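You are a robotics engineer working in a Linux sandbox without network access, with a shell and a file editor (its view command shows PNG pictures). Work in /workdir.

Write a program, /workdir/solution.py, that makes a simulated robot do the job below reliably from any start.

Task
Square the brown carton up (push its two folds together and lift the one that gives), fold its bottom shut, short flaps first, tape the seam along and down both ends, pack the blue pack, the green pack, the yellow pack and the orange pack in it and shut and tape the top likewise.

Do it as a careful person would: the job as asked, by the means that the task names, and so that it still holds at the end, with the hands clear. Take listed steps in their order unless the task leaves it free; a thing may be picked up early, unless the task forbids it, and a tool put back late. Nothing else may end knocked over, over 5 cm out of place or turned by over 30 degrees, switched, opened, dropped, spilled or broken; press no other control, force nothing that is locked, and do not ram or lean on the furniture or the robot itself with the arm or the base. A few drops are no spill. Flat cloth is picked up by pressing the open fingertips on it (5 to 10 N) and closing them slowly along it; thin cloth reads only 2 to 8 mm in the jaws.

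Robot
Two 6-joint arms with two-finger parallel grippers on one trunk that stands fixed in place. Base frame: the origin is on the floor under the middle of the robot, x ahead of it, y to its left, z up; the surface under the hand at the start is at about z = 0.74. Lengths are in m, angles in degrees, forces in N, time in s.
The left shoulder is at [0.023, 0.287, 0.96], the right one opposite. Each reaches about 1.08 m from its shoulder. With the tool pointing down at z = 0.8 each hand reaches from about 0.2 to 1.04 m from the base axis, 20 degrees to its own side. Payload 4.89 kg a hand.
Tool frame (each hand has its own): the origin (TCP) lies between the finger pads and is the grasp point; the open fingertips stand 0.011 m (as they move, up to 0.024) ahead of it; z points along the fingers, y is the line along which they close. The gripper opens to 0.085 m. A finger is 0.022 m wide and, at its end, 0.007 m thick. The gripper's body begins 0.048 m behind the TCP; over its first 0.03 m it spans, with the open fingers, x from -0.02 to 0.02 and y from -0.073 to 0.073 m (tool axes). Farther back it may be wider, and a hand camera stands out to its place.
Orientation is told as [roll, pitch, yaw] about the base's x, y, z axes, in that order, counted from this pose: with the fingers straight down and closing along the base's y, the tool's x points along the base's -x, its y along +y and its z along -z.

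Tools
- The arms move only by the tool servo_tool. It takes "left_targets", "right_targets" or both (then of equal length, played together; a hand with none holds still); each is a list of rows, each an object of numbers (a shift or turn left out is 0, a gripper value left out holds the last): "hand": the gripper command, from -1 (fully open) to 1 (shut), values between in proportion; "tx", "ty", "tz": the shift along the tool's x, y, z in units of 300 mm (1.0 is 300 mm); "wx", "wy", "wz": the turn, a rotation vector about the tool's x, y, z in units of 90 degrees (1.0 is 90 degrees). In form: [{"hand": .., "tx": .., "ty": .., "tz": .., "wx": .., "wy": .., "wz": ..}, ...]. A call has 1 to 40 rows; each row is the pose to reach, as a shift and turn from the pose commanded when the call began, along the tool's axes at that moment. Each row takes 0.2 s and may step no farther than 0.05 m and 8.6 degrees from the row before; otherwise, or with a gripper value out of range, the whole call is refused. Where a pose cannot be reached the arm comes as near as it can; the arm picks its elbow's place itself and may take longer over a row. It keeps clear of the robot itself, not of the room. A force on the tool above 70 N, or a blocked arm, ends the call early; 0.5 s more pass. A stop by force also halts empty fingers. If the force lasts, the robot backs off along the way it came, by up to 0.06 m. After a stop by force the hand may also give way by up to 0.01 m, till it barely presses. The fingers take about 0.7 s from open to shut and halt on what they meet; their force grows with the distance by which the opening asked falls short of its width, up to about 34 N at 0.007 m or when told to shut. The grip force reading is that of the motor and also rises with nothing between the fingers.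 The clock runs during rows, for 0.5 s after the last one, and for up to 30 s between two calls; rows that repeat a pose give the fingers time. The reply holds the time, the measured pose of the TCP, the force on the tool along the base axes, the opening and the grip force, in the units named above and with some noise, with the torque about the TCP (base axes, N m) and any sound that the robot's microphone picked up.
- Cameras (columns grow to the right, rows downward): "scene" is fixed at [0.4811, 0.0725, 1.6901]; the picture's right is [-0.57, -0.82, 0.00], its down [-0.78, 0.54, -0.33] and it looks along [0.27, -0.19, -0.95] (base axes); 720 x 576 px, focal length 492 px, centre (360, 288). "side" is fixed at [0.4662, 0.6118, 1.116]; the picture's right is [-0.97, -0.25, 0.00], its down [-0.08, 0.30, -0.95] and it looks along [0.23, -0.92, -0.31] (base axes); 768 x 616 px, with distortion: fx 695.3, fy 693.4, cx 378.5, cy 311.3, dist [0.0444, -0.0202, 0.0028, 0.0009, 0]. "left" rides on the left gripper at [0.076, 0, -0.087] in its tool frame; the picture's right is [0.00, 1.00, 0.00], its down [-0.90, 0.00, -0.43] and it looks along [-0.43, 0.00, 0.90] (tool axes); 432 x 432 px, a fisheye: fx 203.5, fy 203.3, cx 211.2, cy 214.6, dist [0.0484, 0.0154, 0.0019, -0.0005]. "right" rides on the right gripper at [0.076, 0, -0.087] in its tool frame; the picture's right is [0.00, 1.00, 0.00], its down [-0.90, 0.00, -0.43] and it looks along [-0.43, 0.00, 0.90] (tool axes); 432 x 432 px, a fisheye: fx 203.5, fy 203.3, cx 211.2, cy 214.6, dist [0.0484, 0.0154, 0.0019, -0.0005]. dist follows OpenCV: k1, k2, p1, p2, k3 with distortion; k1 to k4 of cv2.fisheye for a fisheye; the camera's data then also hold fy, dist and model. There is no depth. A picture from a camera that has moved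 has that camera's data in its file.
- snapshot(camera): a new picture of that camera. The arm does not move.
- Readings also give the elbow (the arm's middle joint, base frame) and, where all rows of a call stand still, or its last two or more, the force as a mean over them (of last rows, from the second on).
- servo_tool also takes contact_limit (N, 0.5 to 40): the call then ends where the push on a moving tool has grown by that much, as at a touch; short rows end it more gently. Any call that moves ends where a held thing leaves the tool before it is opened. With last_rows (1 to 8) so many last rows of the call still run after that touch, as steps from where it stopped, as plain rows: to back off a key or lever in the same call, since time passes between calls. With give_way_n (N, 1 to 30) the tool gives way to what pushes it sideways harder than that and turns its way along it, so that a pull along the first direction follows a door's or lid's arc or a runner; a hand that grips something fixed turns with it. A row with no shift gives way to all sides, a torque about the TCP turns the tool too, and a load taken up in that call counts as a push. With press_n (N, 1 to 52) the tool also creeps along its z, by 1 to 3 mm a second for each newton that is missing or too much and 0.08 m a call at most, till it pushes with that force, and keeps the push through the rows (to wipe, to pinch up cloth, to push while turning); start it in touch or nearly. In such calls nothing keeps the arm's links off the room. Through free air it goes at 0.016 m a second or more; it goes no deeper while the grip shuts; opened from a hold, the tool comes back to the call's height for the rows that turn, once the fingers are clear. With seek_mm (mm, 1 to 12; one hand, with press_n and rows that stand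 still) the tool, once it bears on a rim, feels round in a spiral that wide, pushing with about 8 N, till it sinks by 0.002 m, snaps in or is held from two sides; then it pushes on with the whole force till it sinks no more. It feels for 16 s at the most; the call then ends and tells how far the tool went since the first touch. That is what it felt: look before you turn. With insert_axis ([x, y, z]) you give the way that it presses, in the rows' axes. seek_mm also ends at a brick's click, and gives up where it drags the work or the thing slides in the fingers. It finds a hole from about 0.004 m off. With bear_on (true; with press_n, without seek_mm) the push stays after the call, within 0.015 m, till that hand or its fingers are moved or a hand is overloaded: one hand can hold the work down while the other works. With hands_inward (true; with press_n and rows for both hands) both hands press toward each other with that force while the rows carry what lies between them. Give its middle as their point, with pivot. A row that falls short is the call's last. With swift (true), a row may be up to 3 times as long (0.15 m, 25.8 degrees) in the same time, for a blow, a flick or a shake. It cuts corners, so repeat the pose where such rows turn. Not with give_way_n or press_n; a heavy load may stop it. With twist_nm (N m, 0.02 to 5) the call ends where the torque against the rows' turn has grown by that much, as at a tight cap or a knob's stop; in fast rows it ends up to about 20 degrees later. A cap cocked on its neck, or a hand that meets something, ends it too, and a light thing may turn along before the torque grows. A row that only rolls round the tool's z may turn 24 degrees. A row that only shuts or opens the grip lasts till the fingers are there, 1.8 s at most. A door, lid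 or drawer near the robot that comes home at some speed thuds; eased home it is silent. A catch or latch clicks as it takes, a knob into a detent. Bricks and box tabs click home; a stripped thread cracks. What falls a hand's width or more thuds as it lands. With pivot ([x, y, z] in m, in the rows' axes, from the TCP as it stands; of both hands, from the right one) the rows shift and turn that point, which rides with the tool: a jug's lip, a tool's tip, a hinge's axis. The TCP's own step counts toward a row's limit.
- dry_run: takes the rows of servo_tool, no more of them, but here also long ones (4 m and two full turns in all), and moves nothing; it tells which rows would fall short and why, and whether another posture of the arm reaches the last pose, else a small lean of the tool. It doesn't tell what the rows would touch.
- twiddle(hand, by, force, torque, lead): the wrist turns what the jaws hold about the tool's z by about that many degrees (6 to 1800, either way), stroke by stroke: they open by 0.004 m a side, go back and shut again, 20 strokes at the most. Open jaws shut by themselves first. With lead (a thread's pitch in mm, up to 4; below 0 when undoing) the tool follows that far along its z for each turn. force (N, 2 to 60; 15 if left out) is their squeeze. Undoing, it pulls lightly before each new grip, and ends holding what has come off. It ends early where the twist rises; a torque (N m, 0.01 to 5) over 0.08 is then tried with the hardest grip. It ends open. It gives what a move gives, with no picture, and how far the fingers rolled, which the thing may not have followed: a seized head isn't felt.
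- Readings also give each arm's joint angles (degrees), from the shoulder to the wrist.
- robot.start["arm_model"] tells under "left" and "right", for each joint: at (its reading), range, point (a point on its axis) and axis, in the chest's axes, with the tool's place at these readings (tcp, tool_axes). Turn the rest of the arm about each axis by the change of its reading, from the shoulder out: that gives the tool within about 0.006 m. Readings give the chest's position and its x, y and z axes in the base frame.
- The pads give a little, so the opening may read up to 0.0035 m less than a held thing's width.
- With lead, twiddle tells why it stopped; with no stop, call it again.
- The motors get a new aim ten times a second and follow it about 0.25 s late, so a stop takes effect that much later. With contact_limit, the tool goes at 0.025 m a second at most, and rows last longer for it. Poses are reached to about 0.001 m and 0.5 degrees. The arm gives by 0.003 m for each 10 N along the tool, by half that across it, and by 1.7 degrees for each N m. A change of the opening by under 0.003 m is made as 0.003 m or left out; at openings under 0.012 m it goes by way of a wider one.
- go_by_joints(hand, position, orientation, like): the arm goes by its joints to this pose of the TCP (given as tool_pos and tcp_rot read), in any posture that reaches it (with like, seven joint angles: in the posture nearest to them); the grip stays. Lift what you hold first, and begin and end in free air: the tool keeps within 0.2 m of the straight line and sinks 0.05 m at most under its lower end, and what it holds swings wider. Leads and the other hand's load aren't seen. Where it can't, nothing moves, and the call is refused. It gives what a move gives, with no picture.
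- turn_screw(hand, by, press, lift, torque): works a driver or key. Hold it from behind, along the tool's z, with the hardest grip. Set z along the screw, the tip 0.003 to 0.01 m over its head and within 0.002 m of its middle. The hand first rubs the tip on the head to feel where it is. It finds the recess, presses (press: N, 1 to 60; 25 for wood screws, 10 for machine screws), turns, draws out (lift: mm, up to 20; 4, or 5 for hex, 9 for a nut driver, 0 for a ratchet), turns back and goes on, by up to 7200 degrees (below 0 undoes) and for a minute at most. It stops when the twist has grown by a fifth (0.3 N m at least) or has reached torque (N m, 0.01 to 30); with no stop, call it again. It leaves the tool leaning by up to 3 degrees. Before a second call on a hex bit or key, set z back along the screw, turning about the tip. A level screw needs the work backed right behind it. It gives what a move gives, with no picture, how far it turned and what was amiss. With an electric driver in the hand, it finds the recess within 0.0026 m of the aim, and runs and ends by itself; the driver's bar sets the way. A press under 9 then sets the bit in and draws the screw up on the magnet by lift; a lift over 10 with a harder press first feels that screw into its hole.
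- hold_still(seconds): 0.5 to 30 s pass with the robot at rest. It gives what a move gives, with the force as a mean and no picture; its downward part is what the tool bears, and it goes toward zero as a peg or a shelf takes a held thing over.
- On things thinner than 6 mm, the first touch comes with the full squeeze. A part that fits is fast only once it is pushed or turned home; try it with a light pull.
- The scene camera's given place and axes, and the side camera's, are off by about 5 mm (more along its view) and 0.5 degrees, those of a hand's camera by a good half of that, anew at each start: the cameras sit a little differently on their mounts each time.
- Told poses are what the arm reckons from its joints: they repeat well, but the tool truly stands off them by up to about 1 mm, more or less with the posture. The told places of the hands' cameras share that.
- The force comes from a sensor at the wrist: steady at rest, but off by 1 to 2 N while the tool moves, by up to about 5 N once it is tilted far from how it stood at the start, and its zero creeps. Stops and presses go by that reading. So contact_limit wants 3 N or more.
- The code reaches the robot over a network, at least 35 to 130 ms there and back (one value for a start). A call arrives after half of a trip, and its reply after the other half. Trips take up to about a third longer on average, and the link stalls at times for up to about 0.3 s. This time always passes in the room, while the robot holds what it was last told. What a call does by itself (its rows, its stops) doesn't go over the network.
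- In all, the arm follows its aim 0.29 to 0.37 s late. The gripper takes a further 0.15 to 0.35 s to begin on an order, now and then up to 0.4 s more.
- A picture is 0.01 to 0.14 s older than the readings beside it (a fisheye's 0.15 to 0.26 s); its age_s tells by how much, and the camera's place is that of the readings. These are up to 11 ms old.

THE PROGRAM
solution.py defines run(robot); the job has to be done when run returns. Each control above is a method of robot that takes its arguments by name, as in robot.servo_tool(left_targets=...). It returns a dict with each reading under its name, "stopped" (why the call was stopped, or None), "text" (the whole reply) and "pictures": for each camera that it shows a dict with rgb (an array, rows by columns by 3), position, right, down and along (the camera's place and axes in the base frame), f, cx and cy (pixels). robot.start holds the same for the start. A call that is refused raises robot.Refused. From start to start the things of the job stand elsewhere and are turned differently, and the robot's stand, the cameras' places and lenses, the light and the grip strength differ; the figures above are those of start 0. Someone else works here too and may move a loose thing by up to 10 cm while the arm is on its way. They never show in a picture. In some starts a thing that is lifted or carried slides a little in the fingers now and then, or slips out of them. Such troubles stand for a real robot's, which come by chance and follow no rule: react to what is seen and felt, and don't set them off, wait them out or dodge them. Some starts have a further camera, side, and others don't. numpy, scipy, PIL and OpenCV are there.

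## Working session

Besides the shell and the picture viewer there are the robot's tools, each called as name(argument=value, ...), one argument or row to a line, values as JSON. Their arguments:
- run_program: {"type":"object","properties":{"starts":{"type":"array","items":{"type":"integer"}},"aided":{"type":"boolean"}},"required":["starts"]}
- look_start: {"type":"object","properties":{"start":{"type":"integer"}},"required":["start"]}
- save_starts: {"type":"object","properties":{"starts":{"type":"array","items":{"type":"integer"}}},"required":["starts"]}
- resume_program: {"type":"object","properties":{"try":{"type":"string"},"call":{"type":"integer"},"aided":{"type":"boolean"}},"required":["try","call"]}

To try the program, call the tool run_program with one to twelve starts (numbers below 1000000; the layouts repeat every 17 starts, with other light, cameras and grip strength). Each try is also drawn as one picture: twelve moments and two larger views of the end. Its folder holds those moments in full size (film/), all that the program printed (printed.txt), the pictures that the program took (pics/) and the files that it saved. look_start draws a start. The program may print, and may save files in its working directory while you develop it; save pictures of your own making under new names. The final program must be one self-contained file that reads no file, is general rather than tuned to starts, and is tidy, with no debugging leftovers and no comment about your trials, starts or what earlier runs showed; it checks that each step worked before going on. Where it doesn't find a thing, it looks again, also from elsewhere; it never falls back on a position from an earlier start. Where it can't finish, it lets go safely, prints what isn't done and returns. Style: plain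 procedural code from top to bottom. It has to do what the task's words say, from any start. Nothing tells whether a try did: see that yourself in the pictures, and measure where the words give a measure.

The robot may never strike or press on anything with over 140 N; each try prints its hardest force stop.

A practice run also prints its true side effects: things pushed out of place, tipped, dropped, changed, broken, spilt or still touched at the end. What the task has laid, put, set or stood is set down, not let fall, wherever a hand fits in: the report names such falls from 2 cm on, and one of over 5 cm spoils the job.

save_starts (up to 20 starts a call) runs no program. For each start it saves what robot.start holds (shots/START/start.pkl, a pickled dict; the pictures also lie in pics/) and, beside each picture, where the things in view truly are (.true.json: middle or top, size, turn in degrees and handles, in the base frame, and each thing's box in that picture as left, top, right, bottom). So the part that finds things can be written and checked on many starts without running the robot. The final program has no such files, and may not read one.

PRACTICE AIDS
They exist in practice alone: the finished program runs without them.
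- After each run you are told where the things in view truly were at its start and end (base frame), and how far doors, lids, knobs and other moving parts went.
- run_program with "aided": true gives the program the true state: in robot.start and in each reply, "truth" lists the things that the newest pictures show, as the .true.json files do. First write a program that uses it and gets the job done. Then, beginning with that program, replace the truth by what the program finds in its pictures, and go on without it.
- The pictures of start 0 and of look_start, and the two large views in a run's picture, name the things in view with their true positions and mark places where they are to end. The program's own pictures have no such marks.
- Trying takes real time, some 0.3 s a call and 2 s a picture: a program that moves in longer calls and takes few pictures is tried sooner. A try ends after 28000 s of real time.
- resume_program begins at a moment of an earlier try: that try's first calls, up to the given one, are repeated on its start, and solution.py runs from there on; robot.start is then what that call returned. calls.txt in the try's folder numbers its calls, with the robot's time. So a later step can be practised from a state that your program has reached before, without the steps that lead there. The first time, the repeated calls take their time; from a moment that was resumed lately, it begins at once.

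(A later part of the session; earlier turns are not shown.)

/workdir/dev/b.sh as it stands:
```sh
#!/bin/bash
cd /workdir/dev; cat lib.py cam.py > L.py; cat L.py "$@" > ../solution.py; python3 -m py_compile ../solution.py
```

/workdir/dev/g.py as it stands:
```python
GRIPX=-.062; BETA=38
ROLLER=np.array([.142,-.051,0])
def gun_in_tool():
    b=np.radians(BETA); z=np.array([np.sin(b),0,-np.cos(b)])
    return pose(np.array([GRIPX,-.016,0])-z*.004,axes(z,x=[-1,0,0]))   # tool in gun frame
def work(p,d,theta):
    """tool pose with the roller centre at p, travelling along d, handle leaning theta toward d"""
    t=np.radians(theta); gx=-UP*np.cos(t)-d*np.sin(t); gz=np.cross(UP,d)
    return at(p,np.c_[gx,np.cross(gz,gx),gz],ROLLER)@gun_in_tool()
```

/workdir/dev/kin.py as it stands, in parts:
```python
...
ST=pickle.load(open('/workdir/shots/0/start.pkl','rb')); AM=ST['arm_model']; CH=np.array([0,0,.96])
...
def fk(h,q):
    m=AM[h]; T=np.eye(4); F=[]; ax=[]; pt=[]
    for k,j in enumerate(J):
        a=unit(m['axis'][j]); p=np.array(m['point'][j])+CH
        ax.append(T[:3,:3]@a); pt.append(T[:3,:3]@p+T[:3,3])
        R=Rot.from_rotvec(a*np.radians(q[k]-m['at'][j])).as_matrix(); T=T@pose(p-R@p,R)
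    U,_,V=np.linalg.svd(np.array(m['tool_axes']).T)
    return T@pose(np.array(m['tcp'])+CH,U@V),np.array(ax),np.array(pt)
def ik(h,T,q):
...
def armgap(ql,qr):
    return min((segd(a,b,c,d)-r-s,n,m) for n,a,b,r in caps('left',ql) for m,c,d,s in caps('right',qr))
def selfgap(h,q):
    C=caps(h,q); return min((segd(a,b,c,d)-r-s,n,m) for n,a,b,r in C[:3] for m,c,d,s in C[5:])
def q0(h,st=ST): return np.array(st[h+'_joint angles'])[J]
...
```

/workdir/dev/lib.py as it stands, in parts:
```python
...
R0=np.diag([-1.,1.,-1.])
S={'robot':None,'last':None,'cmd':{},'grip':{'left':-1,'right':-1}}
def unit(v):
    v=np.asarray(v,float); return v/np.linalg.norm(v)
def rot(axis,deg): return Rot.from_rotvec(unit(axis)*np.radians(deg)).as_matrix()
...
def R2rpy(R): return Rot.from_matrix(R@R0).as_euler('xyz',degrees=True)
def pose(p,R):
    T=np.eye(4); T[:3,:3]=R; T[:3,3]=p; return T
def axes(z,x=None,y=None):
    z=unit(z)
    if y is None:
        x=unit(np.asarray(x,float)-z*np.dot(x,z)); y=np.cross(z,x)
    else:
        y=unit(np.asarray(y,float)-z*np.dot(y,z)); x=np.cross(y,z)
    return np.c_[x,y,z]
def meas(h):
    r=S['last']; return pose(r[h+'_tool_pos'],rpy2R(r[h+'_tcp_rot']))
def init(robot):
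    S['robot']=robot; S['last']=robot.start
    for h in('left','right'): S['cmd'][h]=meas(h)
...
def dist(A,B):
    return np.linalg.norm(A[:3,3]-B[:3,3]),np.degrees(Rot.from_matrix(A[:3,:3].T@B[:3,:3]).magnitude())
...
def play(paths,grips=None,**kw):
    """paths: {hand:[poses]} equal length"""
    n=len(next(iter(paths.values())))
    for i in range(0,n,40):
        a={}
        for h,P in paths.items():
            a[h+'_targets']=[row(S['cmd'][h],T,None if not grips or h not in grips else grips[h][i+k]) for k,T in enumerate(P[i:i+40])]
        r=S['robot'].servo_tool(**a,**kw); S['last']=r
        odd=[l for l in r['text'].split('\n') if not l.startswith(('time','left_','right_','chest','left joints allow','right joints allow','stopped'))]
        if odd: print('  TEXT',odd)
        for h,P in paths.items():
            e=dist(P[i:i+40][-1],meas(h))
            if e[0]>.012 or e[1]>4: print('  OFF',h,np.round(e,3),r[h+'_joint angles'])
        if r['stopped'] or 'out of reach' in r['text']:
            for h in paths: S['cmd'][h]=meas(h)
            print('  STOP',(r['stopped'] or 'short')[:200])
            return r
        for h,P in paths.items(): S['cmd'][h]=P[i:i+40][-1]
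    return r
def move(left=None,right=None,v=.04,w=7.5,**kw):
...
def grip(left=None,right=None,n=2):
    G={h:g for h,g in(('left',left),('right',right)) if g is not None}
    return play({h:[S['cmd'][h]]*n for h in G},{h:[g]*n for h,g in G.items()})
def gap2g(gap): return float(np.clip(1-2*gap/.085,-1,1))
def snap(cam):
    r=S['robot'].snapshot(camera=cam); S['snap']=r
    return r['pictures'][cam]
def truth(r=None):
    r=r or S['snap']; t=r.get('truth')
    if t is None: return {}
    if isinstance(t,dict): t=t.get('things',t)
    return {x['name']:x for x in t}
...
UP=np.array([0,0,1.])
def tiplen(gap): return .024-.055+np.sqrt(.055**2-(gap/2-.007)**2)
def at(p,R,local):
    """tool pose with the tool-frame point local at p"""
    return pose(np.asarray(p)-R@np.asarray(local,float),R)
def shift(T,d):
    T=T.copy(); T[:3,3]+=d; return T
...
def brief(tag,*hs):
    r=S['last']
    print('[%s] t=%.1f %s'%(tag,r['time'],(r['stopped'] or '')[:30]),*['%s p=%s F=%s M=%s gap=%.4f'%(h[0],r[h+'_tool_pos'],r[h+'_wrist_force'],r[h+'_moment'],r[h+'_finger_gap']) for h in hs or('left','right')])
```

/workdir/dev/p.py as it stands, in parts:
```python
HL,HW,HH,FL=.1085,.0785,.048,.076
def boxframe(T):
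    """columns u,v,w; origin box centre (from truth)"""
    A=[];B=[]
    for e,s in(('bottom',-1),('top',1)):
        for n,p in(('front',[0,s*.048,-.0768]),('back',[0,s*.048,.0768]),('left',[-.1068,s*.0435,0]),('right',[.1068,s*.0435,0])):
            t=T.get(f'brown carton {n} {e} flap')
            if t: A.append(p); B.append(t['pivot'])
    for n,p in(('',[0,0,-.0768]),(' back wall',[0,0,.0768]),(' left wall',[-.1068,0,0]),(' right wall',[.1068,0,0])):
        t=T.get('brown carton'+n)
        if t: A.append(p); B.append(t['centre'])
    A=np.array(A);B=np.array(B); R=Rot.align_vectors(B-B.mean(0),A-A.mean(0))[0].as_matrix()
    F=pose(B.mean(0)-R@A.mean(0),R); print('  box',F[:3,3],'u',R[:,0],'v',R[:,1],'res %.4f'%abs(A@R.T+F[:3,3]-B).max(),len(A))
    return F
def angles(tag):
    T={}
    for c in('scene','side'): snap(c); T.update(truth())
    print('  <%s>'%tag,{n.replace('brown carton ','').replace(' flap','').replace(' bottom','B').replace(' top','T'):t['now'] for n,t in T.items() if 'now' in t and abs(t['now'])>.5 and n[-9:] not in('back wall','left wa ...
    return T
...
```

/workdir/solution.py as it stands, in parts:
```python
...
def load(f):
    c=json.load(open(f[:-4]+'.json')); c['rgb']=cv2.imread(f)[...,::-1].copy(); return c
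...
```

View /workdir/runs/012_start3/film.png

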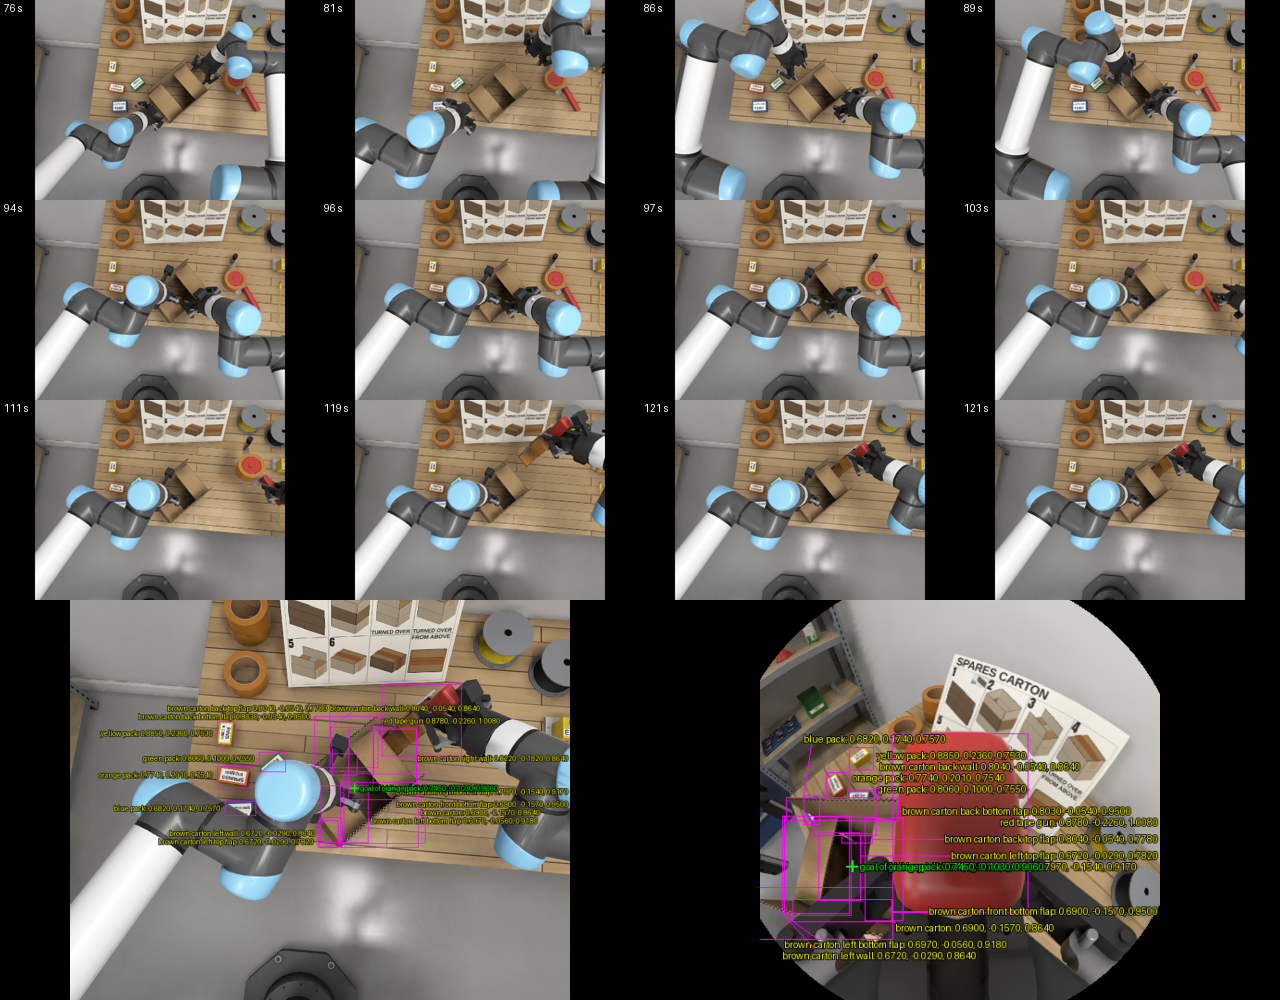

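View /workdir/dev/card.png

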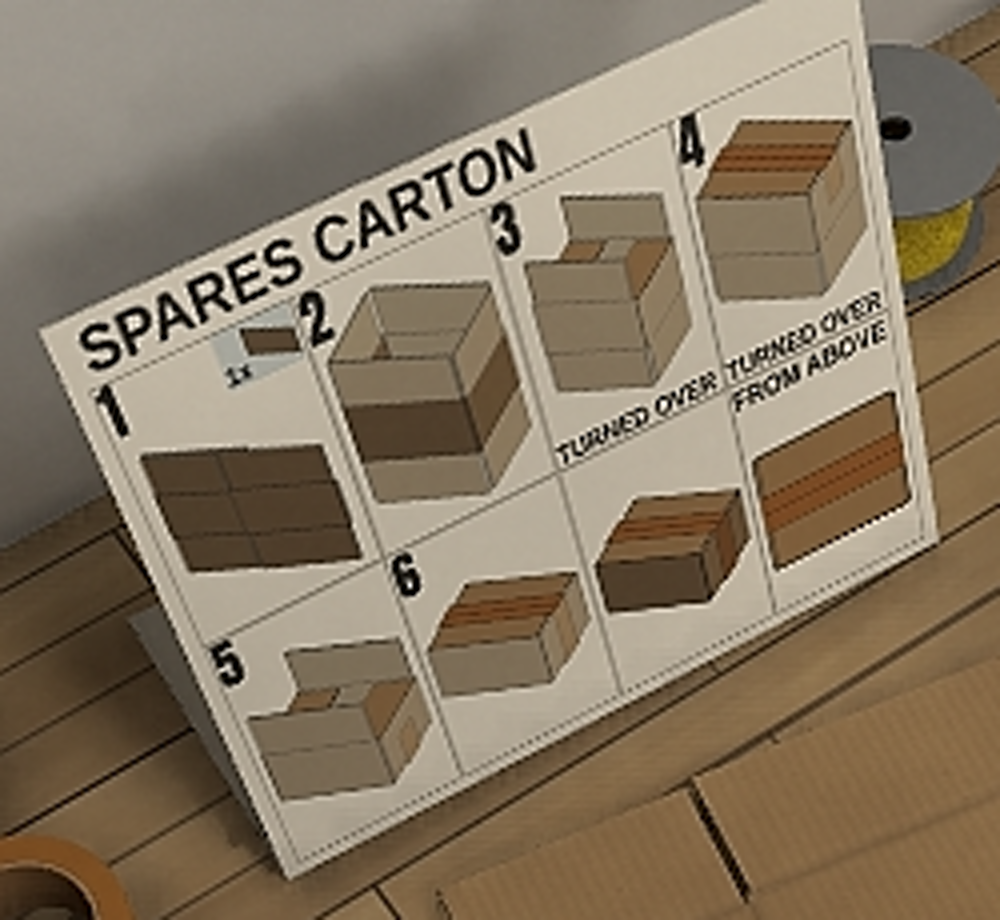

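View /workdir/dev/gun.png

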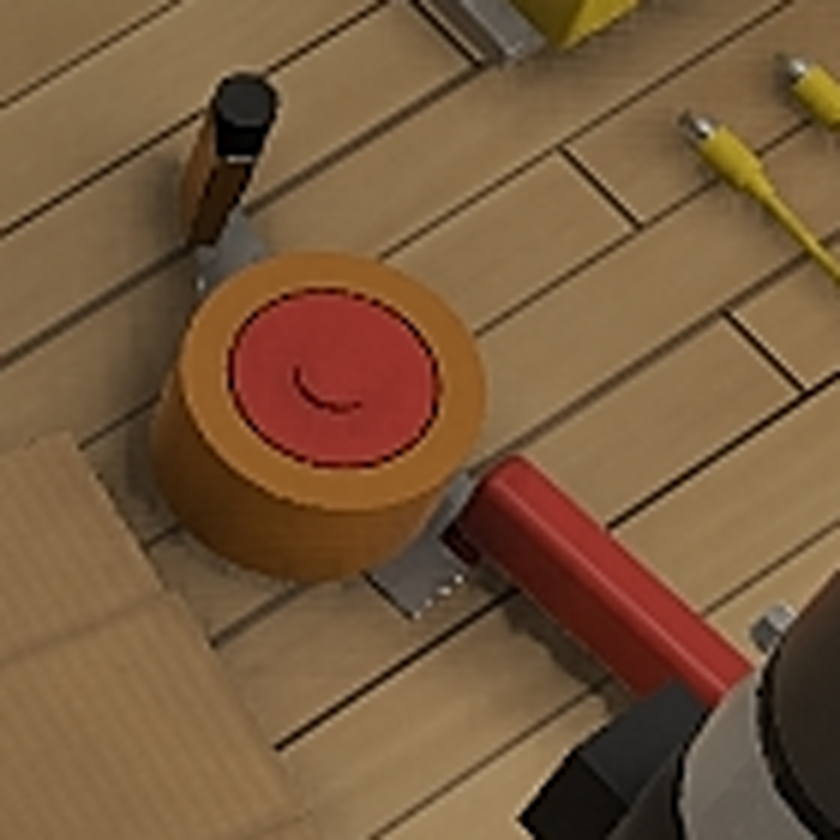

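```bash
cd /workdir; cat dev/lay.py; cd dev; python3 lay.py 2>&1 | head -40; python3 -c "
from kin import *
for h in AM: print(h,AM[h]['range'],AM[h]['at'])
print(ST.keys())"
```

```text
import cv2, numpy as np, sys, json, pickle, glob
for i in range(17):
    T={}
    for f in glob.glob(f'shots/{i}/pics/*.true.json'):
        for t in json.load(open(f))['things']: T[t['name']]=t
    s=pickle.load(open(f'shots/{i}/start.pkl','rb'))
    print(i, list(s['pictures'])[3:], s['pictures']['scene']['position'], round(s['pictures']['scene']['f']), s['left_tool_pos'], s['right_tool_pos'])
    o=''
    for n in ['brown carton','brown carton inside','red tape gun','blue pack','green pack','yellow pack','orange pack']:
        t=T.get(n)
        if t: o+=' %s %s %s|'%(n.replace('brown ','')[:8],t.get('centre',t.get('top'))[:2],t['yaw'])
    print(o)
    ex=[n for n in T if not n.startswith('brown') and n not in ['red tape gun','blue pack','green pack','yellow pack','orange pack']]
    if ex: print('  extra',[T[n] for n in ex])
names=set()
for f in glob.glob('shots/*/pics/*.true.json'):
    for t in json.load(open(f))['things']: names.add(t['name'])
print(names)
for f in glob.glob('shots/3/pics/*.true.json'):
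    for t in json.load(open(f))['things']: T[t['name']]=t
T={}
for f in glob.glob('shots/3/pics/*.true.json'):
    for t in json.load(open(f))['things']: T[t['name']]=t
for n,t in T.items(): t.pop('box',0); print(t)
Traceback (most recent call last):
  File "/workdir/dev/lay.py", line 6, in <module>
    s=pickle.load(open(f'shots/{i}/start.pkl','rb'))
                  ~~~~^^^^^^^^^^^^^^^^^^^^^^^^^^^^^
FileNotFoundError: [Errno 2] No such file or directory: 'shots/0/start.pkl'
left [[-170.0, 170.0], [-95.0, 112.0], [0.0, 0.0], [2.0, 164.0], [-66.0, 273.0], [-170.0, 170.0], [-175.0, 175.0]] [15.59, 14.43, 0.0, 85.17, 99.6, 89.98, 15.69]
right [[-170.0, 170.0], [-95.0, 112.0], [0.0, 0.0], [2.0, 164.0], [-66.0, 273.0], [-170.0, 170.0], [-175.0, 175.0]] [-7.53, 1.48, 0.0, 114.11, 115.56, 89.82, -7.42]
dict_keys(['stopped', 'text', 'time', 'left_tool_pos', 'left_tcp_rot', 'left_wrist_force', 'left_moment', 'left_finger_gap', 'left_gripper_force', 'left_joint angles', 'left_elbow', 'right_tool_pos', 'right_tcp_rot', 'right_wrist_force', 'right_moment', 'right_finger_gap', 'right_gripper_force', 'right_joint angles', 'right_elbow', 'chest position', 'chest axes', 'pictures', 'arm_model'])
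```

```bash
cd /workdir; python3 dev/lay.py 2>&1 | head -34 | cut -c1-260
```

```text
0 ['side'] [0.4811 0.0725 1.6901] 492 [0.5946, 0.1316, 1.0643] [0.5382, -0.3472, 0.9734]
 carton [0.782, -0.224] -101.0| carton i [0.741, -0.217] -101.0| red tape [0.768, -0.574] 5.0| blue pac [0.623, 0.027] -38.0| green pa [0.771, -0.018] 150.0| yellow p [0.85, 0.106] -177.0| orange p [0.859, 0.014] 99.0|
1 ['side'] [ 0.4635 -0.2582  1.6773] 618 [0.6757, 0.1776, 1.0131] [0.5901, -0.3441, 1.0824]
 carton [0.769, -0.147] -72.0| carton i [0.729, -0.16] -72.0| blue pac [0.76, 0.042] -166.0| green pa [0.863, 0.034] 162.0| yellow p [0.898, 0.149] 161.0| orange p [0.761, 0.16] 49.0|
2 ['side'] [0.4293 0.277  2.068 ] 750 [0.5934, 0.327, 1.0005] [0.5355, -0.1654, 1.0448]
 carton i [0.789, -0.075] -109.0| blue pac [0.656, 0.085] -68.0| green pa [0.884, 0.115] -31.0| yellow p [0.748, 0.169] 111.0| orange p [0.655, 0.175] 11.0|
3 ['side'] [ 0.5616 -0.0451  1.7657] 586 [0.6, 0.2888, 1.076] [0.5572, -0.2444, 1.025]
 carton [0.714, -0.076] -88.0| carton i [0.672, -0.077] -88.0| blue pac [0.682, 0.174] -83.0| green pa [0.806, 0.1] 136.0| yellow p [0.885, 0.236] -180.0| orange p [0.774, 0.201] 86.0|
4 ['side'] [ 0.6326 -0.2373  1.7478] 645 [0.5312, 0.1781, 0.9893] [0.7152, -0.3766, 0.9786]
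 carton i [0.812, -0.112] -84.0| red tape [0.903, -0.473] 7.0| blue pac [0.705, 0.086] -6.0| green pa [0.814, 0.116] -61.0| yellow p [0.924, 0.195] -68.0| orange p [0.722, 0.224] -47.0|
  extra [{'name': 'yellow lead', 'centre': [0.788, -0.71, 0.743], 'corners': [[0.89, -0.685, 0.746], [0.702, -0.692, 0.742], [0.702, -0.728, 0.742], [0.89, -0.735, 0.746]], 'top_z': 0.746, 'box': [-40, 236, -14, 281]}]
5 ['side'] [0.6039 0.0805 1.7296] 558 [0.538, 0.1586, 1.0579] [0.5742, -0.3083, 1.0214]
 carton [0.726, -0.178] -70.0| carton i [0.686, -0.192] -70.0| blue pac [0.934, 0.125] -163.0| green pa [0.799, 0.041] -58.0| yellow p [0.83, 0.149] 53.0| orange p [0.681, 0.13] -102.0|
6 ['side'] [0.6438 0.1483 1.7563] 627 [0.5446, 0.132, 1.0436] [0.6914, -0.3622, 1.0444]
 carton [0.837, -0.238] -132.0| carton i [0.806, -0.21] -132.0| red tape [0.865, -0.608] 10.0| blue pac [0.857, -0.03] 163.0| green pa [0.805, 0.066] 44.0| yellow p [0.918, 0.086] 163.0| orange p [0.661, 0.107] 87.0|
7 ['side'] [0.5387 0.0035 1.7393] 579 [0.5952, 0.2433, 1.0385] [0.5919, -0.3954, 1.0093]
 carton [0.876, -0.182] -74.0| carton i [0.836, -0.193] -74.0| blue pac [0.805, 0.122] 61.0| green pa [0.864, 0.014] 45.0| yellow p [0.916, 0.112] -76.0| orange p [1.002, 0.0] -66.0|
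8 ['side'] [0.4968 0.0358 1.747 ] 494 [0.5332, 0.1721, 1.0163] [0.5418, -0.2442, 0.9996]
 carton [0.712, -0.146] -68.0| carton i [0.673, -0.161] -68.0| blue pac [0.622, 0.172] -162.0| green pa [0.869, 0.078] -129.0| yellow p [0.765, 0.087] -147.0| orange p [0.78, 0.195] -38.0|
9 ['side'] [ 0.523  -0.1645  1.7628] 588 [0.5565, 0.236, 1.0078] [0.6359, -0.2669, 1.0221]
 carton [0.647, -0.168] -80.0| carton i [0.605, -0.176] -80.0| blue pac [0.625, 0.077] 120.0| green pa [0.582, 0.184] 174.0| yellow p [0.744, 0.021] 37.0| orange p [0.813, 0.204] 68.0|
10 ['side'] [ 0.7501 -0.3227  1.7731] 602 [0.644, 0.0616, 0.994] [0.6059, -0.5242, 1.0187]
 carton [0.827, -0.314] -66.0| carton i [0.788, -0.331] -66.0| red tape [0.935, -0.642] -6.0| blue pac [0.8, -0.103] -9.0| green pa [0.933, -0.106] -156.0| yellow p [0.885, 0.009] 160.0| orange p [0.776, -0.011] 52.0|
11 ['side'] [ 0.3304 -0.1599  1.7051] 721 [0.5456, 0.129, 1.0215] [0.5586, -0.389, 1.01]
 carton [0.769, -0.21] -101.0| carton i [0.728, -0.202] -101.0| red tape [0.812, -0.602] 8.0| blue pac [0.629, -0.029] -148.0| green pa [0.636, 0.111] -91.0| yellow p [0.835, 0.087] -82.0| orange p [0.77, -0.042] -166.0|
12 ['side'] [ 0.371  -0.1184  1.7401] 701 [0.6717, 0.1909, 1.0173] [0.5596, -0.3294, 1.0679]
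 carton [0.741, -0.242] -88.0| carton i [0.699, -0.243] -88.0| blue pac [0.645, -0.05] 126.0| green pa [0.749, -0.062] 92.0| yellow p [0.87, -0.078] -127.0| orange p [0.8, 0.068] -160.0|
13 ['side'] [0.532  0.0277 1.7491] 491 [0.5375, 0.1587, 1.0164] [0.6108, -0.2501, 1.0703]
 carton i [0.684, -0.105] -90.0| blue pac [0.626, 0.149] -49.0| green pa [0.889, 0.072] -158.0| yellow p [0.805, 0.134] 123.0| orange p [0.726, 0.104] 85.0|
14 ['side'] [0.5729 0.1133 1.7169] 564 [0.5198, 0.2096, 1.0031] [0.574, -0.3145, 0.9904]
 carton [0.733, -0.145] -71.0| carton i [0.693, -0.158] -71.0| red tape [0.82, -0.512] 9.0| blue pac [0.748, 0.202] -4.0| green pa [0.728, 0.121] -163.0| yellow p [0.925, 0.141] 13.0| orange p [0.645, 0.196] -100.0|
15 ['side'] [0.5805 0.0469 1.7554] 467 [0.5352, 0.1662, 1.0036] [0.6054, -0.2934, 0.9928]
 carton i [0.78, -0.182] -67.0| red tape [0.83, -0.553] 21.0| blue pac [0.779, 0.026] 110.0| green pa [0.67, 0.143] -121.0| yellow p [0.682, -0.021] -111.0| orange p [0.838, 0.146] 162.0|
16 ['side'] [ 0.5879 -0.1567  1.7727] 642 [0.5162, 0.2183, 1.0049] [0.6874, -0.3888, 1.0168]
```

```bash
cd /workdir; cat > dev/fake.py <<'E'
"""kinematic stand-in for the robot: python3 fake.py [pickle of a reply] ; runs ../solution.py"""
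import sys, pickle, importlib.util
from kin import *
class Refused(Exception): pass
class Fake:
    Refused=Refused
    def __init__(s,st,verbose=True):
        s.q={h:q0(h,st) for h in('left','right')}; s.cmd={h:fk(h,s.q[h])[0] for h in s.q}; s.t=0; s.gap={h:.085 for h in s.q}; s.n=0
        s.start=dict(st); s.start.update(s.reply()); s.start['pictures']=st.get('pictures'); s.verbose=verbose; s.bad=[]
    def reply(s,text=''):
        r={'time':s.t,'stopped':None,'text':text,'pictures':{}}
        for h in s.q:
            T=fk(h,s.q[h])[0]; r[h+'_tool_pos']=[round(float(x),4) for x in T[:3,3]]; r[h+'_tcp_rot']=[round(float(x),2) for x in R2rpy(T[:3,:3])]
            r[h+'_wrist_force']=[0,0,0]; r[h+'_moment']=[0,0,0]; r[h+'_finger_gap']=s.gap[h]; r[h+'_gripper_force']=0
            r[h+'_joint angles']=[round(float(x),1) for x in np.insert(s.q[h],2,0)]
        return r
    def servo_tool(s,left_targets=None,right_targets=None,**kw):
        A={h:t for h,t in(('left',left_targets),('right',right_targets)) if t}; n=len(next(iter(A.values()))); base=dict(s.cmd); s.n+=1
        worst=(1,); wself=(1,); we=0; wj=0; q3=180
        for i in range(n):
            for h,t in A.items():
                w=t[i]; D=pose(np.array([w.get(k,0) for k in('tx','ty','tz')])*.3,Rot.from_rotvec(np.array([w.get(k,0) for k in('wx','wy','wz')])*np.pi/2).as_matrix())
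                T=base[h]@D; d=dist(s.cmd[h],T); assert d[0]<.0501 and d[1]<8.61,d
                s.cmd[h]=T; q,e=ik(h,T,s.q[h]); wj=max(wj,abs(q-s.q[h]).max()); s.q[h]=q; q3=min(q3,q[2])
                if e>we: we=e; wh=(h,i,np.round(q))
                if 'hand' in w: s.gap[h]=(1-w['hand'])/2*.085
                wself=min(wself,selfgap(h,q)+(h,))
            worst=min(worst,armgap(s.q['left'],s.q['right']))
        s.t+=.2*n+.5; msg=[]
        if we>.002: msg.append('REACH %.3f %s'%(we,wh))
        elif q3<18: msg.append('elbow %.0f'%q3)
        if worst[0]<.025: msg.append('ARMS %.3f %s %s'%worst)
        if wself[0]<.02: msg.append('SELF %.3f %s %s %s'%wself)
        if wj>25: msg.append('JUMP %.0f'%wj)
        if msg:
            f=sys._getframe(); L=[]
            while f:
                if f.f_code.co_filename.endswith('solution.py') and f.f_code.co_name not in('play','move'): L.append('%s:%d'%(f.f_code.co_name,f.f_lineno))
                f=f.f_back
            s.bad.append((L,msg))
            if s.verbose: print('   !! call',s.n,L,msg)
        return s.reply()
    def hold_still(s,seconds=1): return s.reply()
    def snapshot(s,camera): r=s.reply(); r['pictures']={camera:None}; return r
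def load_solution():
    sp=importlib.util.spec_from_file_location('solution','/workdir/solution.py'); m=importlib.util.module_from_spec(sp); sp.loader.exec_module(m); return m
if __name__=='__main__':
    a=sys.argv[1]
    st=pickle.load(open(a,'rb')) if a.endswith('pkl') else dict(zip(('left_joint angles','right_joint angles'),eval(a)))
    m=load_solution(); m.FAKE=True; f=Fake(st); m.run(f); print('end',f.t,f.reply()['left_joint angles'],f.reply()['right_joint angles'])
E
python3 - <<'E'
s=open('/workdir/dev/lib.py').read()
s=s.replace("'stopped'))]","'stopped','stops so far'))]")
s+='''FAKE=False
def dump():
    if FAKE: return
    import pickle
    pickle.dump({k:v for k,v in S['last'].items() if k!='pictures'},open('last.pkl','wb'))
'''
open('/workdir/dev/lib.py','w').write(s)
s=open('/workdir/dev/p.py').read()
s=s.replace('''    A=[];B=[]
''','''    if FAKE: return None
    A=[];B=[]
''').replace('''def angles(tag):
''','''def angles(tag):
    if FAKE: return {}
''')
open('/workdir/dev/p.py','w').write(s)
E
cat > dev/e10.py <<'E'
def roller(): return (meas('right')@np.linalg.inv(gun_in_tool())@[*ROLLER,1])[:3]
def run(robot):
    init(robot)
    c=np.array([ 0.7455,-0.1003,0.864 ]); a=unit([1,-1,0]); f=np.cross(UP,a); gap=.05
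    H=lambda s,out,t: at(c+s*a*(HL+out),axes(-s*a*np.sin(np.radians(t))-UP*np.cos(np.radians(t)),x=s*a),[-.011,0,tiplen(.06)])
    move(left=shift(H(-1,.04,20),UP*.05),right=shift(H(1,.04,0),UP*.05))
    move(left=shift(H(-1,.04,20),UP*.18),right=shift(H(1,.04,-5),UP*.18))
    grip(left=1,right=1)
    def P(s,phi):
        p=np.radians(phi); inw=-s*f; r=.052-.01*max(phi,0)/90; n=-inw*np.cos(p)+UP*np.sin(p)
        R=axes(-UP+inw*(.15 if s>0 else .35)+a*(.35 if s>0 else 0),x=-a if s>0 else -f)
        return at(c+s*f*.0768+UP*.048+r*(inw*np.sin(p)+UP*np.cos(p))+n*(.002+.011*abs(n@R[:,0])+.007*abs(n@R[:,1])),R,[0,0,.024])
    move(left=[shift(P(1,-20),UP*.06),P(1,-20)],right=[shift(P(-1,-20),UP*.06),P(-1,-20)])
    A=np.linspace(0,95,8)
    move(left=[P(1,x) for x in A],right=[P(-1,x) for x in A],v=.01); brief('long'); angles('long')
    A=np.linspace(90,20,6)
    move(left=[P(1,x) for x in A],right=[P(-1,x) for x in A],v=.01); angles('rel')
    move(left=shift(P(1,20),UP*.06),right=[shift(P(-1,20),UP*.1),pose([.6,-.4,1.1],R0)])
    gap=.07; grip(left=gap2g(gap)); t=np.radians(30)
    H=lambda h: at(c-a*.08+UP*(.05+h),axes(a*np.sin(t)-UP*np.cos(t),x=-a),[.011,0,tiplen(gap)])
    move(left=H(.09)); snap('left'); move(left=H(0),v=.008); brief('hold','left'); angles('hold'); snap('left')
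    move(left=H(-.004),v=.002); brief('hold','left'); boxframe(angles('hold'))
    g=np.array([.838,-.416,.769]); G=pose(g,rot(UP,31)); P=G@gun_in_tool()
    move(right=shift(P,UP*.12)); grip(right=gap2g(.06)); move(right=P,v=.02); grip(right=1,n=4); snap('right')
    move(right=shift(P,UP*.2),v=.02); snap('right'); print(truth().get('red tape gun'))
    d=-a
    move(right=work(c+a*.15+UP*.13,d,0),w=5); snap('right'); print(truth().get('red tape gun'))
    move(right=work(c+a*.14+UP*.005,d,0),v=.02); snap('side'); snap('left'); snap('scene'); brief('ready'); dump()
E
dev/b.sh g.py p.py e10.py; cd dev; python3 fake.py "[20.3, 23.5, 0.0, 103.9, 155.0, 78.0, -22.0],[-0.7, 73.6, 0.0, 5.2, 52.7, 69.6, -139.7]"
```

```text
  TEXT ['']
  TEXT ['']
  TEXT ['']
  TEXT ['']
  TEXT ['']
[long] t=10.7  l p=[0.7669, -0.0676, 0.9379] F=[0, 0, 0] M=[0, 0, 0] gap=0.0000 r p=[0.7152, -0.1306, 0.9376] F=[0, 0, 0] M=[0, 0, 0] gap=0.0000
  TEXT ['']
  TEXT ['']
  TEXT ['']
  TEXT ['']
  TEXT ['']
[hold] t=20.8  l p=[0.6898, -0.0446, 0.9337] F=[0, 0, 0] M=[0, 0, 0] gap=0.0700
  TEXT ['']
[hold] t=21.7  l p=[0.6899, -0.0446, 0.9297] F=[0, 0, 0] M=[0, 0, 0] gap=0.0700
  TEXT ['']
  TEXT ['']
  TEXT ['']
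  TEXT ['']
  TEXT ['']
None
  TEXT ['']
None
  TEXT ['']
[ready] t=39.6  l p=[0.6899, -0.0446, 0.9297] F=[0, 0, 0] M=[0, 0, 0] gap=0.0700 r p=[0.8671, -0.2263, 1.0755] F=[0, 0, 0] M=[0, 0, 0] gap=0.0000
end 39.599999999999994 [23.2, 34.0, 0.0, 90.3, 152.4, 79.3, -19.1] [-6.5, 31.9, 0.0, 82.0, 152.5, 51.9, 142.3]
```

```bash
cd /workdir; sed -i "s/odd=\[l for l in r\['text'\].split('\\\\n') if not/odd=[l for l in r['text'].split('\\\\n') if l and not/" dev/lib.py; grep -n "odd=" dev/lib.py; dev/b.sh g.py p.py e10.py
```

```text
46:        odd=[l for l in r['text'].split('\n') if l and not l.startswith(('time','left_','right_','chest','left joints allow','right joints allow','stopped','stops so far'))]
```

resume_program(
  try="010_start3",
  call=49,
  aided=true,
)

```text
start 3: the program ran to its end; ended at 126 s after 34 calls; force stops 2, the hardest at 88 N; side effects: pk gun is still touched; pk carton back bottom is still touched; picture: runs/013_start3/film.png
truly, at the start (base frame, m): brown carton middle [0.714, -0.076, 0.742], turned -88.0 degrees; blue pack middle [0.682, 0.174, 0.757], turned -83.0 degrees; brown carton inside top [0.672, -0.077, 0.818], turned -88.0 degrees; green pack middle [0.806, 0.1, 0.755], turned 136.0 degrees; yellow pack middle [0.885, 0.236, 0.753], turned -180.0 degrees; orange pack middle [0.774, 0.201, 0.754], turned 86.0 degrees; brown carton back bottom flap middle [0.633, -0.229, 0.751], turned to 0.0 degrees (shut 90.0, open 0.0); brown carton right bottom flap middle [0.638, -0.259, 0.744], turned to -0.0 degrees (shut 90.0, open 0.0); brown carton back wall middle [0.72, -0.226, 0.751], turned to 178.0 degrees (shut 90.0, open 0.0); brown carton right wall middle [0.721, -0.256, 0.744], turned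 to 2.0 degrees (shut 90.0, open 0.0); brown carton front bottom flap middle [0.628, -0.079, 0.742], turned to 0.0 degrees (shut 90.0, open 0.0); brown carton left bottom flap middle [0.631, -0.049, 0.748], turned to 0.0 degrees (shut 90.0, open 0.0); brown carton back top flap middle [0.806, -0.222, 0.751], turned to 0.0 degrees (shut 90.0, open 0.0); brown carton right top flap middle [0.803, -0.253, 0.744], turned to -0.0 degrees (shut 90.0, open 0.0); brown carton left wall middle [0.713, -0.046, 0.748], turned to 2.0 degrees (shut 90.0, open 0.0); brown carton front top flap middle [0.801, -0.073, 0.742], turned to 0.0 degrees (shut 90.0, open 0.0)
truly, at the end (base frame, m): brown carton middle [0.676, -0.203, 0.869], turned -15.0 degrees; blue pack middle [0.682, 0.174, 0.757], turned -83.0 degrees; brown carton inside top [0.697, -0.127, 0.906], turned -15.0 degrees; green pack middle [0.806, 0.1, 0.755], turned 136.0 degrees; yellow pack middle [0.885, 0.236, 0.753], turned -180.0 degrees; orange pack middle [0.774, 0.201, 0.754], turned 86.0 degrees; brown carton back bottom flap middle [0.716, -0.057, 0.945], turned to 10.9 degrees (shut 90.0, open 0.0); red tape gun middle [0.885, -0.234, 1.009], turned 47.0 degrees; brown carton left bottom flap middle [0.629, -0.108, 0.919], turned to 74.1 degrees (shut 90.0, open 0.0); brown carton back wall middle [0.717, -0.055, 0.859], turned to 90.3 degrees (shut 90.0, open 0.0); brown carton right bottom flap middle [0.764, -0.144, 0.917], turned to 76.7 degrees (shut 90.0, open 0.0); brown carton left wall middle [0.593, -0.101, 0.864], turned to 89.7 degrees (shut 90.0, open 0.0); brown carton front bottom flap middle [0.677, -0.198, 0.955], turned to 1.0 degrees (shut 90.0, open 0.0); brown carton back top flap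 middle [0.713, -0.071, 0.776], turned to 17.5 degrees (shut 90.0, open 0.0); brown carton right wall middle [0.799, -0.157, 0.864], turned to 89.7 degrees (shut 90.0, open 0.0); brown carton left top flap middle [0.592, -0.106, 0.782], turned to 0.3 degrees (shut 90.0, open 0.0)
truly, parts that move: brown carton back bottom flap turns from 90 (shut) to 0 (open) degrees: 0 at the start, -1.7 to 10.9 on the way, 10.9 at the end; brown carton right bottom flap turns from 90 (shut) to 0 (open) degrees: -0 at the start, -0 to 76.7 on the way, 76.7 at the end; brown carton back wall turns from 90 (shut) to 0 (open) degrees: 178 at the start, 90.1 to 178 on the way, 90.3 at the end; brown carton right wall turns from 90 (shut) to 0 (open) degrees: 2 at the start, 2 to 89.9 on the way, 89.7 at the end; brown carton front bottom flap turns from 90 (shut) to 0 (open) degrees: 0 at the start, 0 to 10.9 on the way, 1 at the end; brown carton left bottom flap turns from 90 (shut) to 0 (open) degrees: 0 at the start, 0 to 75.5 on the way, 74.1 at the end; brown carton back top flap turns from 90 (shut) to 0 (open) degrees: 0 at the start, 0 to 17.5 on the way, 17.5 at the end; brown carton right top flap turns from 90 (shut) to 0 (open) degrees: -0 at the start, -0 to -0 on the way, -0 at the end
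  OFF left [0.068 3.721] [19.0, 45.1, 0.0, 55.8, 116.7, 77.6, -22.3]
  OFF right [0.061 2.707] [7.7, 20.9, 0.0, 93.6, 127.9, 80.3, -36.2]
  STOP stopped in row 10 (right hand): the force on the tool passed its limit at 85 N (the readings are from after the stop); the commanded pose is now the measured one
[long] t=89.5 stopped in row 10 (right hand) l p=[0.7993, -0.0316, 0.9852] F=[2.5, 4.3, 2.5] M=[0.11, -0.07, 0.01] gap=0.0000 r p=[0.6914, -0.1574, 0.9863] F=[-4.1, -5.1, 2.9] M=[-0.1, 0.12, 0.02] gap=0.0000
  <long> {'backB': 10.7, 'frontB': 10.5, 'leftB': 75.1, 'rightB': 76.7, 'right wall': 89.9, 'backT': 3.7, 'frontT': -1.2}
  OFF left [0.017 4.229] [18.9, 44.8, 0.0, 56.7, 118.2, 77.7, -22.1]
  STOP stopped in row 5 (right hand): the force on the tool passed its limit at 88 N (the readings are from after the stop); the commanded pose is now the measured one
  <rel> {'frontB': 10.9, 'backB': 10.8, 'leftB': 75.5, 'rightB': 76.7, 'right wall': 89.9, 'frontT': -1.8, 'backT': 5.4}
  TEXT ['heard: thud']
  OFF left [0.022 2.338] [22.8, 32.4, 0.0, 87.8, 146.9, 77.9, -18.5]
[hold] t=101.8  l p=[0.69, -0.0455, 0.9554] F=[1.8, 2.2, 42.4] M=[0.14, 1.89, 0.12] gap=0.0723
  <hold> {'backB': -1.7, 'leftB': 73.6, 'rightB': 75.8, 'frontB': 1.0, 'backT': 1.1, 'right wall': 87.6}
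  OFF left [0.024 2.923] [22.6, 32.6, 0.0, 87.5, 146.2, 77.3, -18.6]
[hold] t=103.3  l p=[0.691, -0.0448, 0.9539] F=[4.1, 2.6, 48.8] M=[0.06, 2.31, 0.07] gap=0.0735
  <hold> {'backB': -1.7, 'leftB': 73.6, 'rightB': 75.8, 'frontB': 1.0, 'backT': 1.1, 'right wall': 87.6}
  box [ 0.6889 -0.1461  0.87  ] u [ 0.9581 -0.2865  0.0026] v [-0.0232 -0.0868 -0.996 ] res 0.0023 11
{'name': 'red tape gun', 'centre': [0.838, -0.414, 0.963], 'size': [0.307, 0.125, 0.058], 'yaw': 31.0, 'tilt': 6, 'foot_top_z': [0.918, 1.008], 'handles': [[0.767, -0.477, 0.973]]}
{'name': 'red tape gun', 'centre': [0.892, -0.24, 1.134], 'size': [0.307, 0.125, 0.058], 'yaw': 43.0, 'tilt': 96, 'foot_top_z': [0.978, 1.29], 'handles': [[0.872, -0.235, 1.227]]}
[ready] t=125.8  l p=[0.6905, -0.0464, 0.9495] F=[4.1, -0.4, 39.6] M=[0.22, 1.99, 0.1] gap=0.0747 r p=[0.8682, -0.2255, 1.0736] F=[0.9, -0.2, -4.0] M=[0.02, 0.19, 0.09] gap=0.0219
```

```bash
cd /workdir
cat >> dev/p.py <<'E'
def touch(p,n,R,gap,side=0):
    """tool pose whose fingertip (side +-1: that finger along tool y; 0: both) lies on the plane through p with normal n"""
    half=.0035 if side else gap/2+.007
    return at(p+n*(.011*abs(n@R[:,0])+half*abs(n@R[:,1])),R,[0,side*(gap/2+.0035),tiplen(gap)])
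def on_flap(h,inw,phi,r,R,gap,side=0,press=0):
    p=np.radians(phi); n=-inw*np.cos(p)+UP*np.sin(p)
    return touch(h+r*(inw*np.sin(p)+UP*np.cos(p))+n*(.00175-press),n,R,gap,side)
E
cat > dev/e10.py <<'E'
def roller(): return (meas('right')@np.linalg.inv(gun_in_tool())@[*ROLLER,1])[:3]
def run(robot):
    init(robot)
    c=np.array([ 0.7455,-0.1003,0.864 ]); a=unit([1,-1,0]); f=np.cross(UP,a); gap=.05
    H=lambda s,out,t: at(c+s*a*(HL+out),axes(-s*a*np.sin(np.radians(t))-UP*np.cos(np.radians(t)),x=s*a),[-.011,0,tiplen(.06)])
    move(left=shift(H(-1,.04,20),UP*.05),right=shift(H(1,.04,0),UP*.05))
    move(left=shift(H(-1,.04,20),UP*.18),right=shift(H(1,.04,-5),UP*.18))
    grip(left=1,right=-1)
    Rr=axes(-UP+f*.3,x=-f); Rs=lambda h: touch(c-f*.03+UP*(.045+h),UP,Rr,.085)
    Rl=axes(-UP+a*.6-f*.15,x=-a); P=lambda phi,pr=0: on_flap(c-a*.05+f*.0768+UP*.048,-f,phi,.055,Rl,0,press=pr)
    move(right=Rs(.12),left=shift(P(-20),UP*.06)); move(right=[Rs(.03)],left=P(-20)); move(right=Rs(-.002),v=.008); brief('short'); angles('short')
    for A in ((0,15,30),(45,60),(75,90)):
        move(left=[P(x) for x in A],v=.01); brief(A); angles('long')
    move(left=P(90,.004)); brief('pressed')
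    gap=.06; Rq=axes(-UP-a*.1,x=a); sd=np.sign(Rq[:,1]@-f)
    Q=lambda phi,pr=0: on_flap(c+a*.05-f*.0768+UP*.048,f,phi,.056-.012*max(phi,0)/90,Rq,gap,sd,pr)
    move(right=[Rs(.03),Rs(.1)],v=.02); angles('one'); grip(right=gap2g(gap))
    move(right=[shift(Q(-20),UP*.06),Q(-20)])
    for A in ((0,15,30),(45,60),(75,90)):
        move(right=[Q(x) for x in A],v=.01); brief(A); angles('long')
    move(right=Q(90,.004)); brief('pressed')
    move(left=shift(P(90),UP*.03)); gap=.07; grip(left=gap2g(gap))
    H=lambda h: touch(c-a*.085+UP*(.05+h),UP,axes(-UP+a*.7,x=-a),gap)
    move(left=H(.02)); move(left=H(-.004),v=.005); brief('hold')
    move(right=[shift(Q(90),UP*.1),pose([.6,-.4,1.1],R0)]); brief('hold','left'); boxframe(angles('hold')); dump()
E
dev/b.sh g.py p.py e10.py; cd dev; python3 fake.py "[20.3, 23.5, 0.0, 103.9, 155.0, 78.0, -22.0],[-0.7, 73.6, 0.0, 5.2, 52.7, 69.6, -139.7]" | grep -E '!!|end|Err'
```

```text
end 34.199999999999996 [22.0, 32.2, 0.0, 96.6, 161.6, 77.1, -19.1] [-12.2, 4.6, 0.0, 91.5, 96.1, 90.0, -12.2]
```

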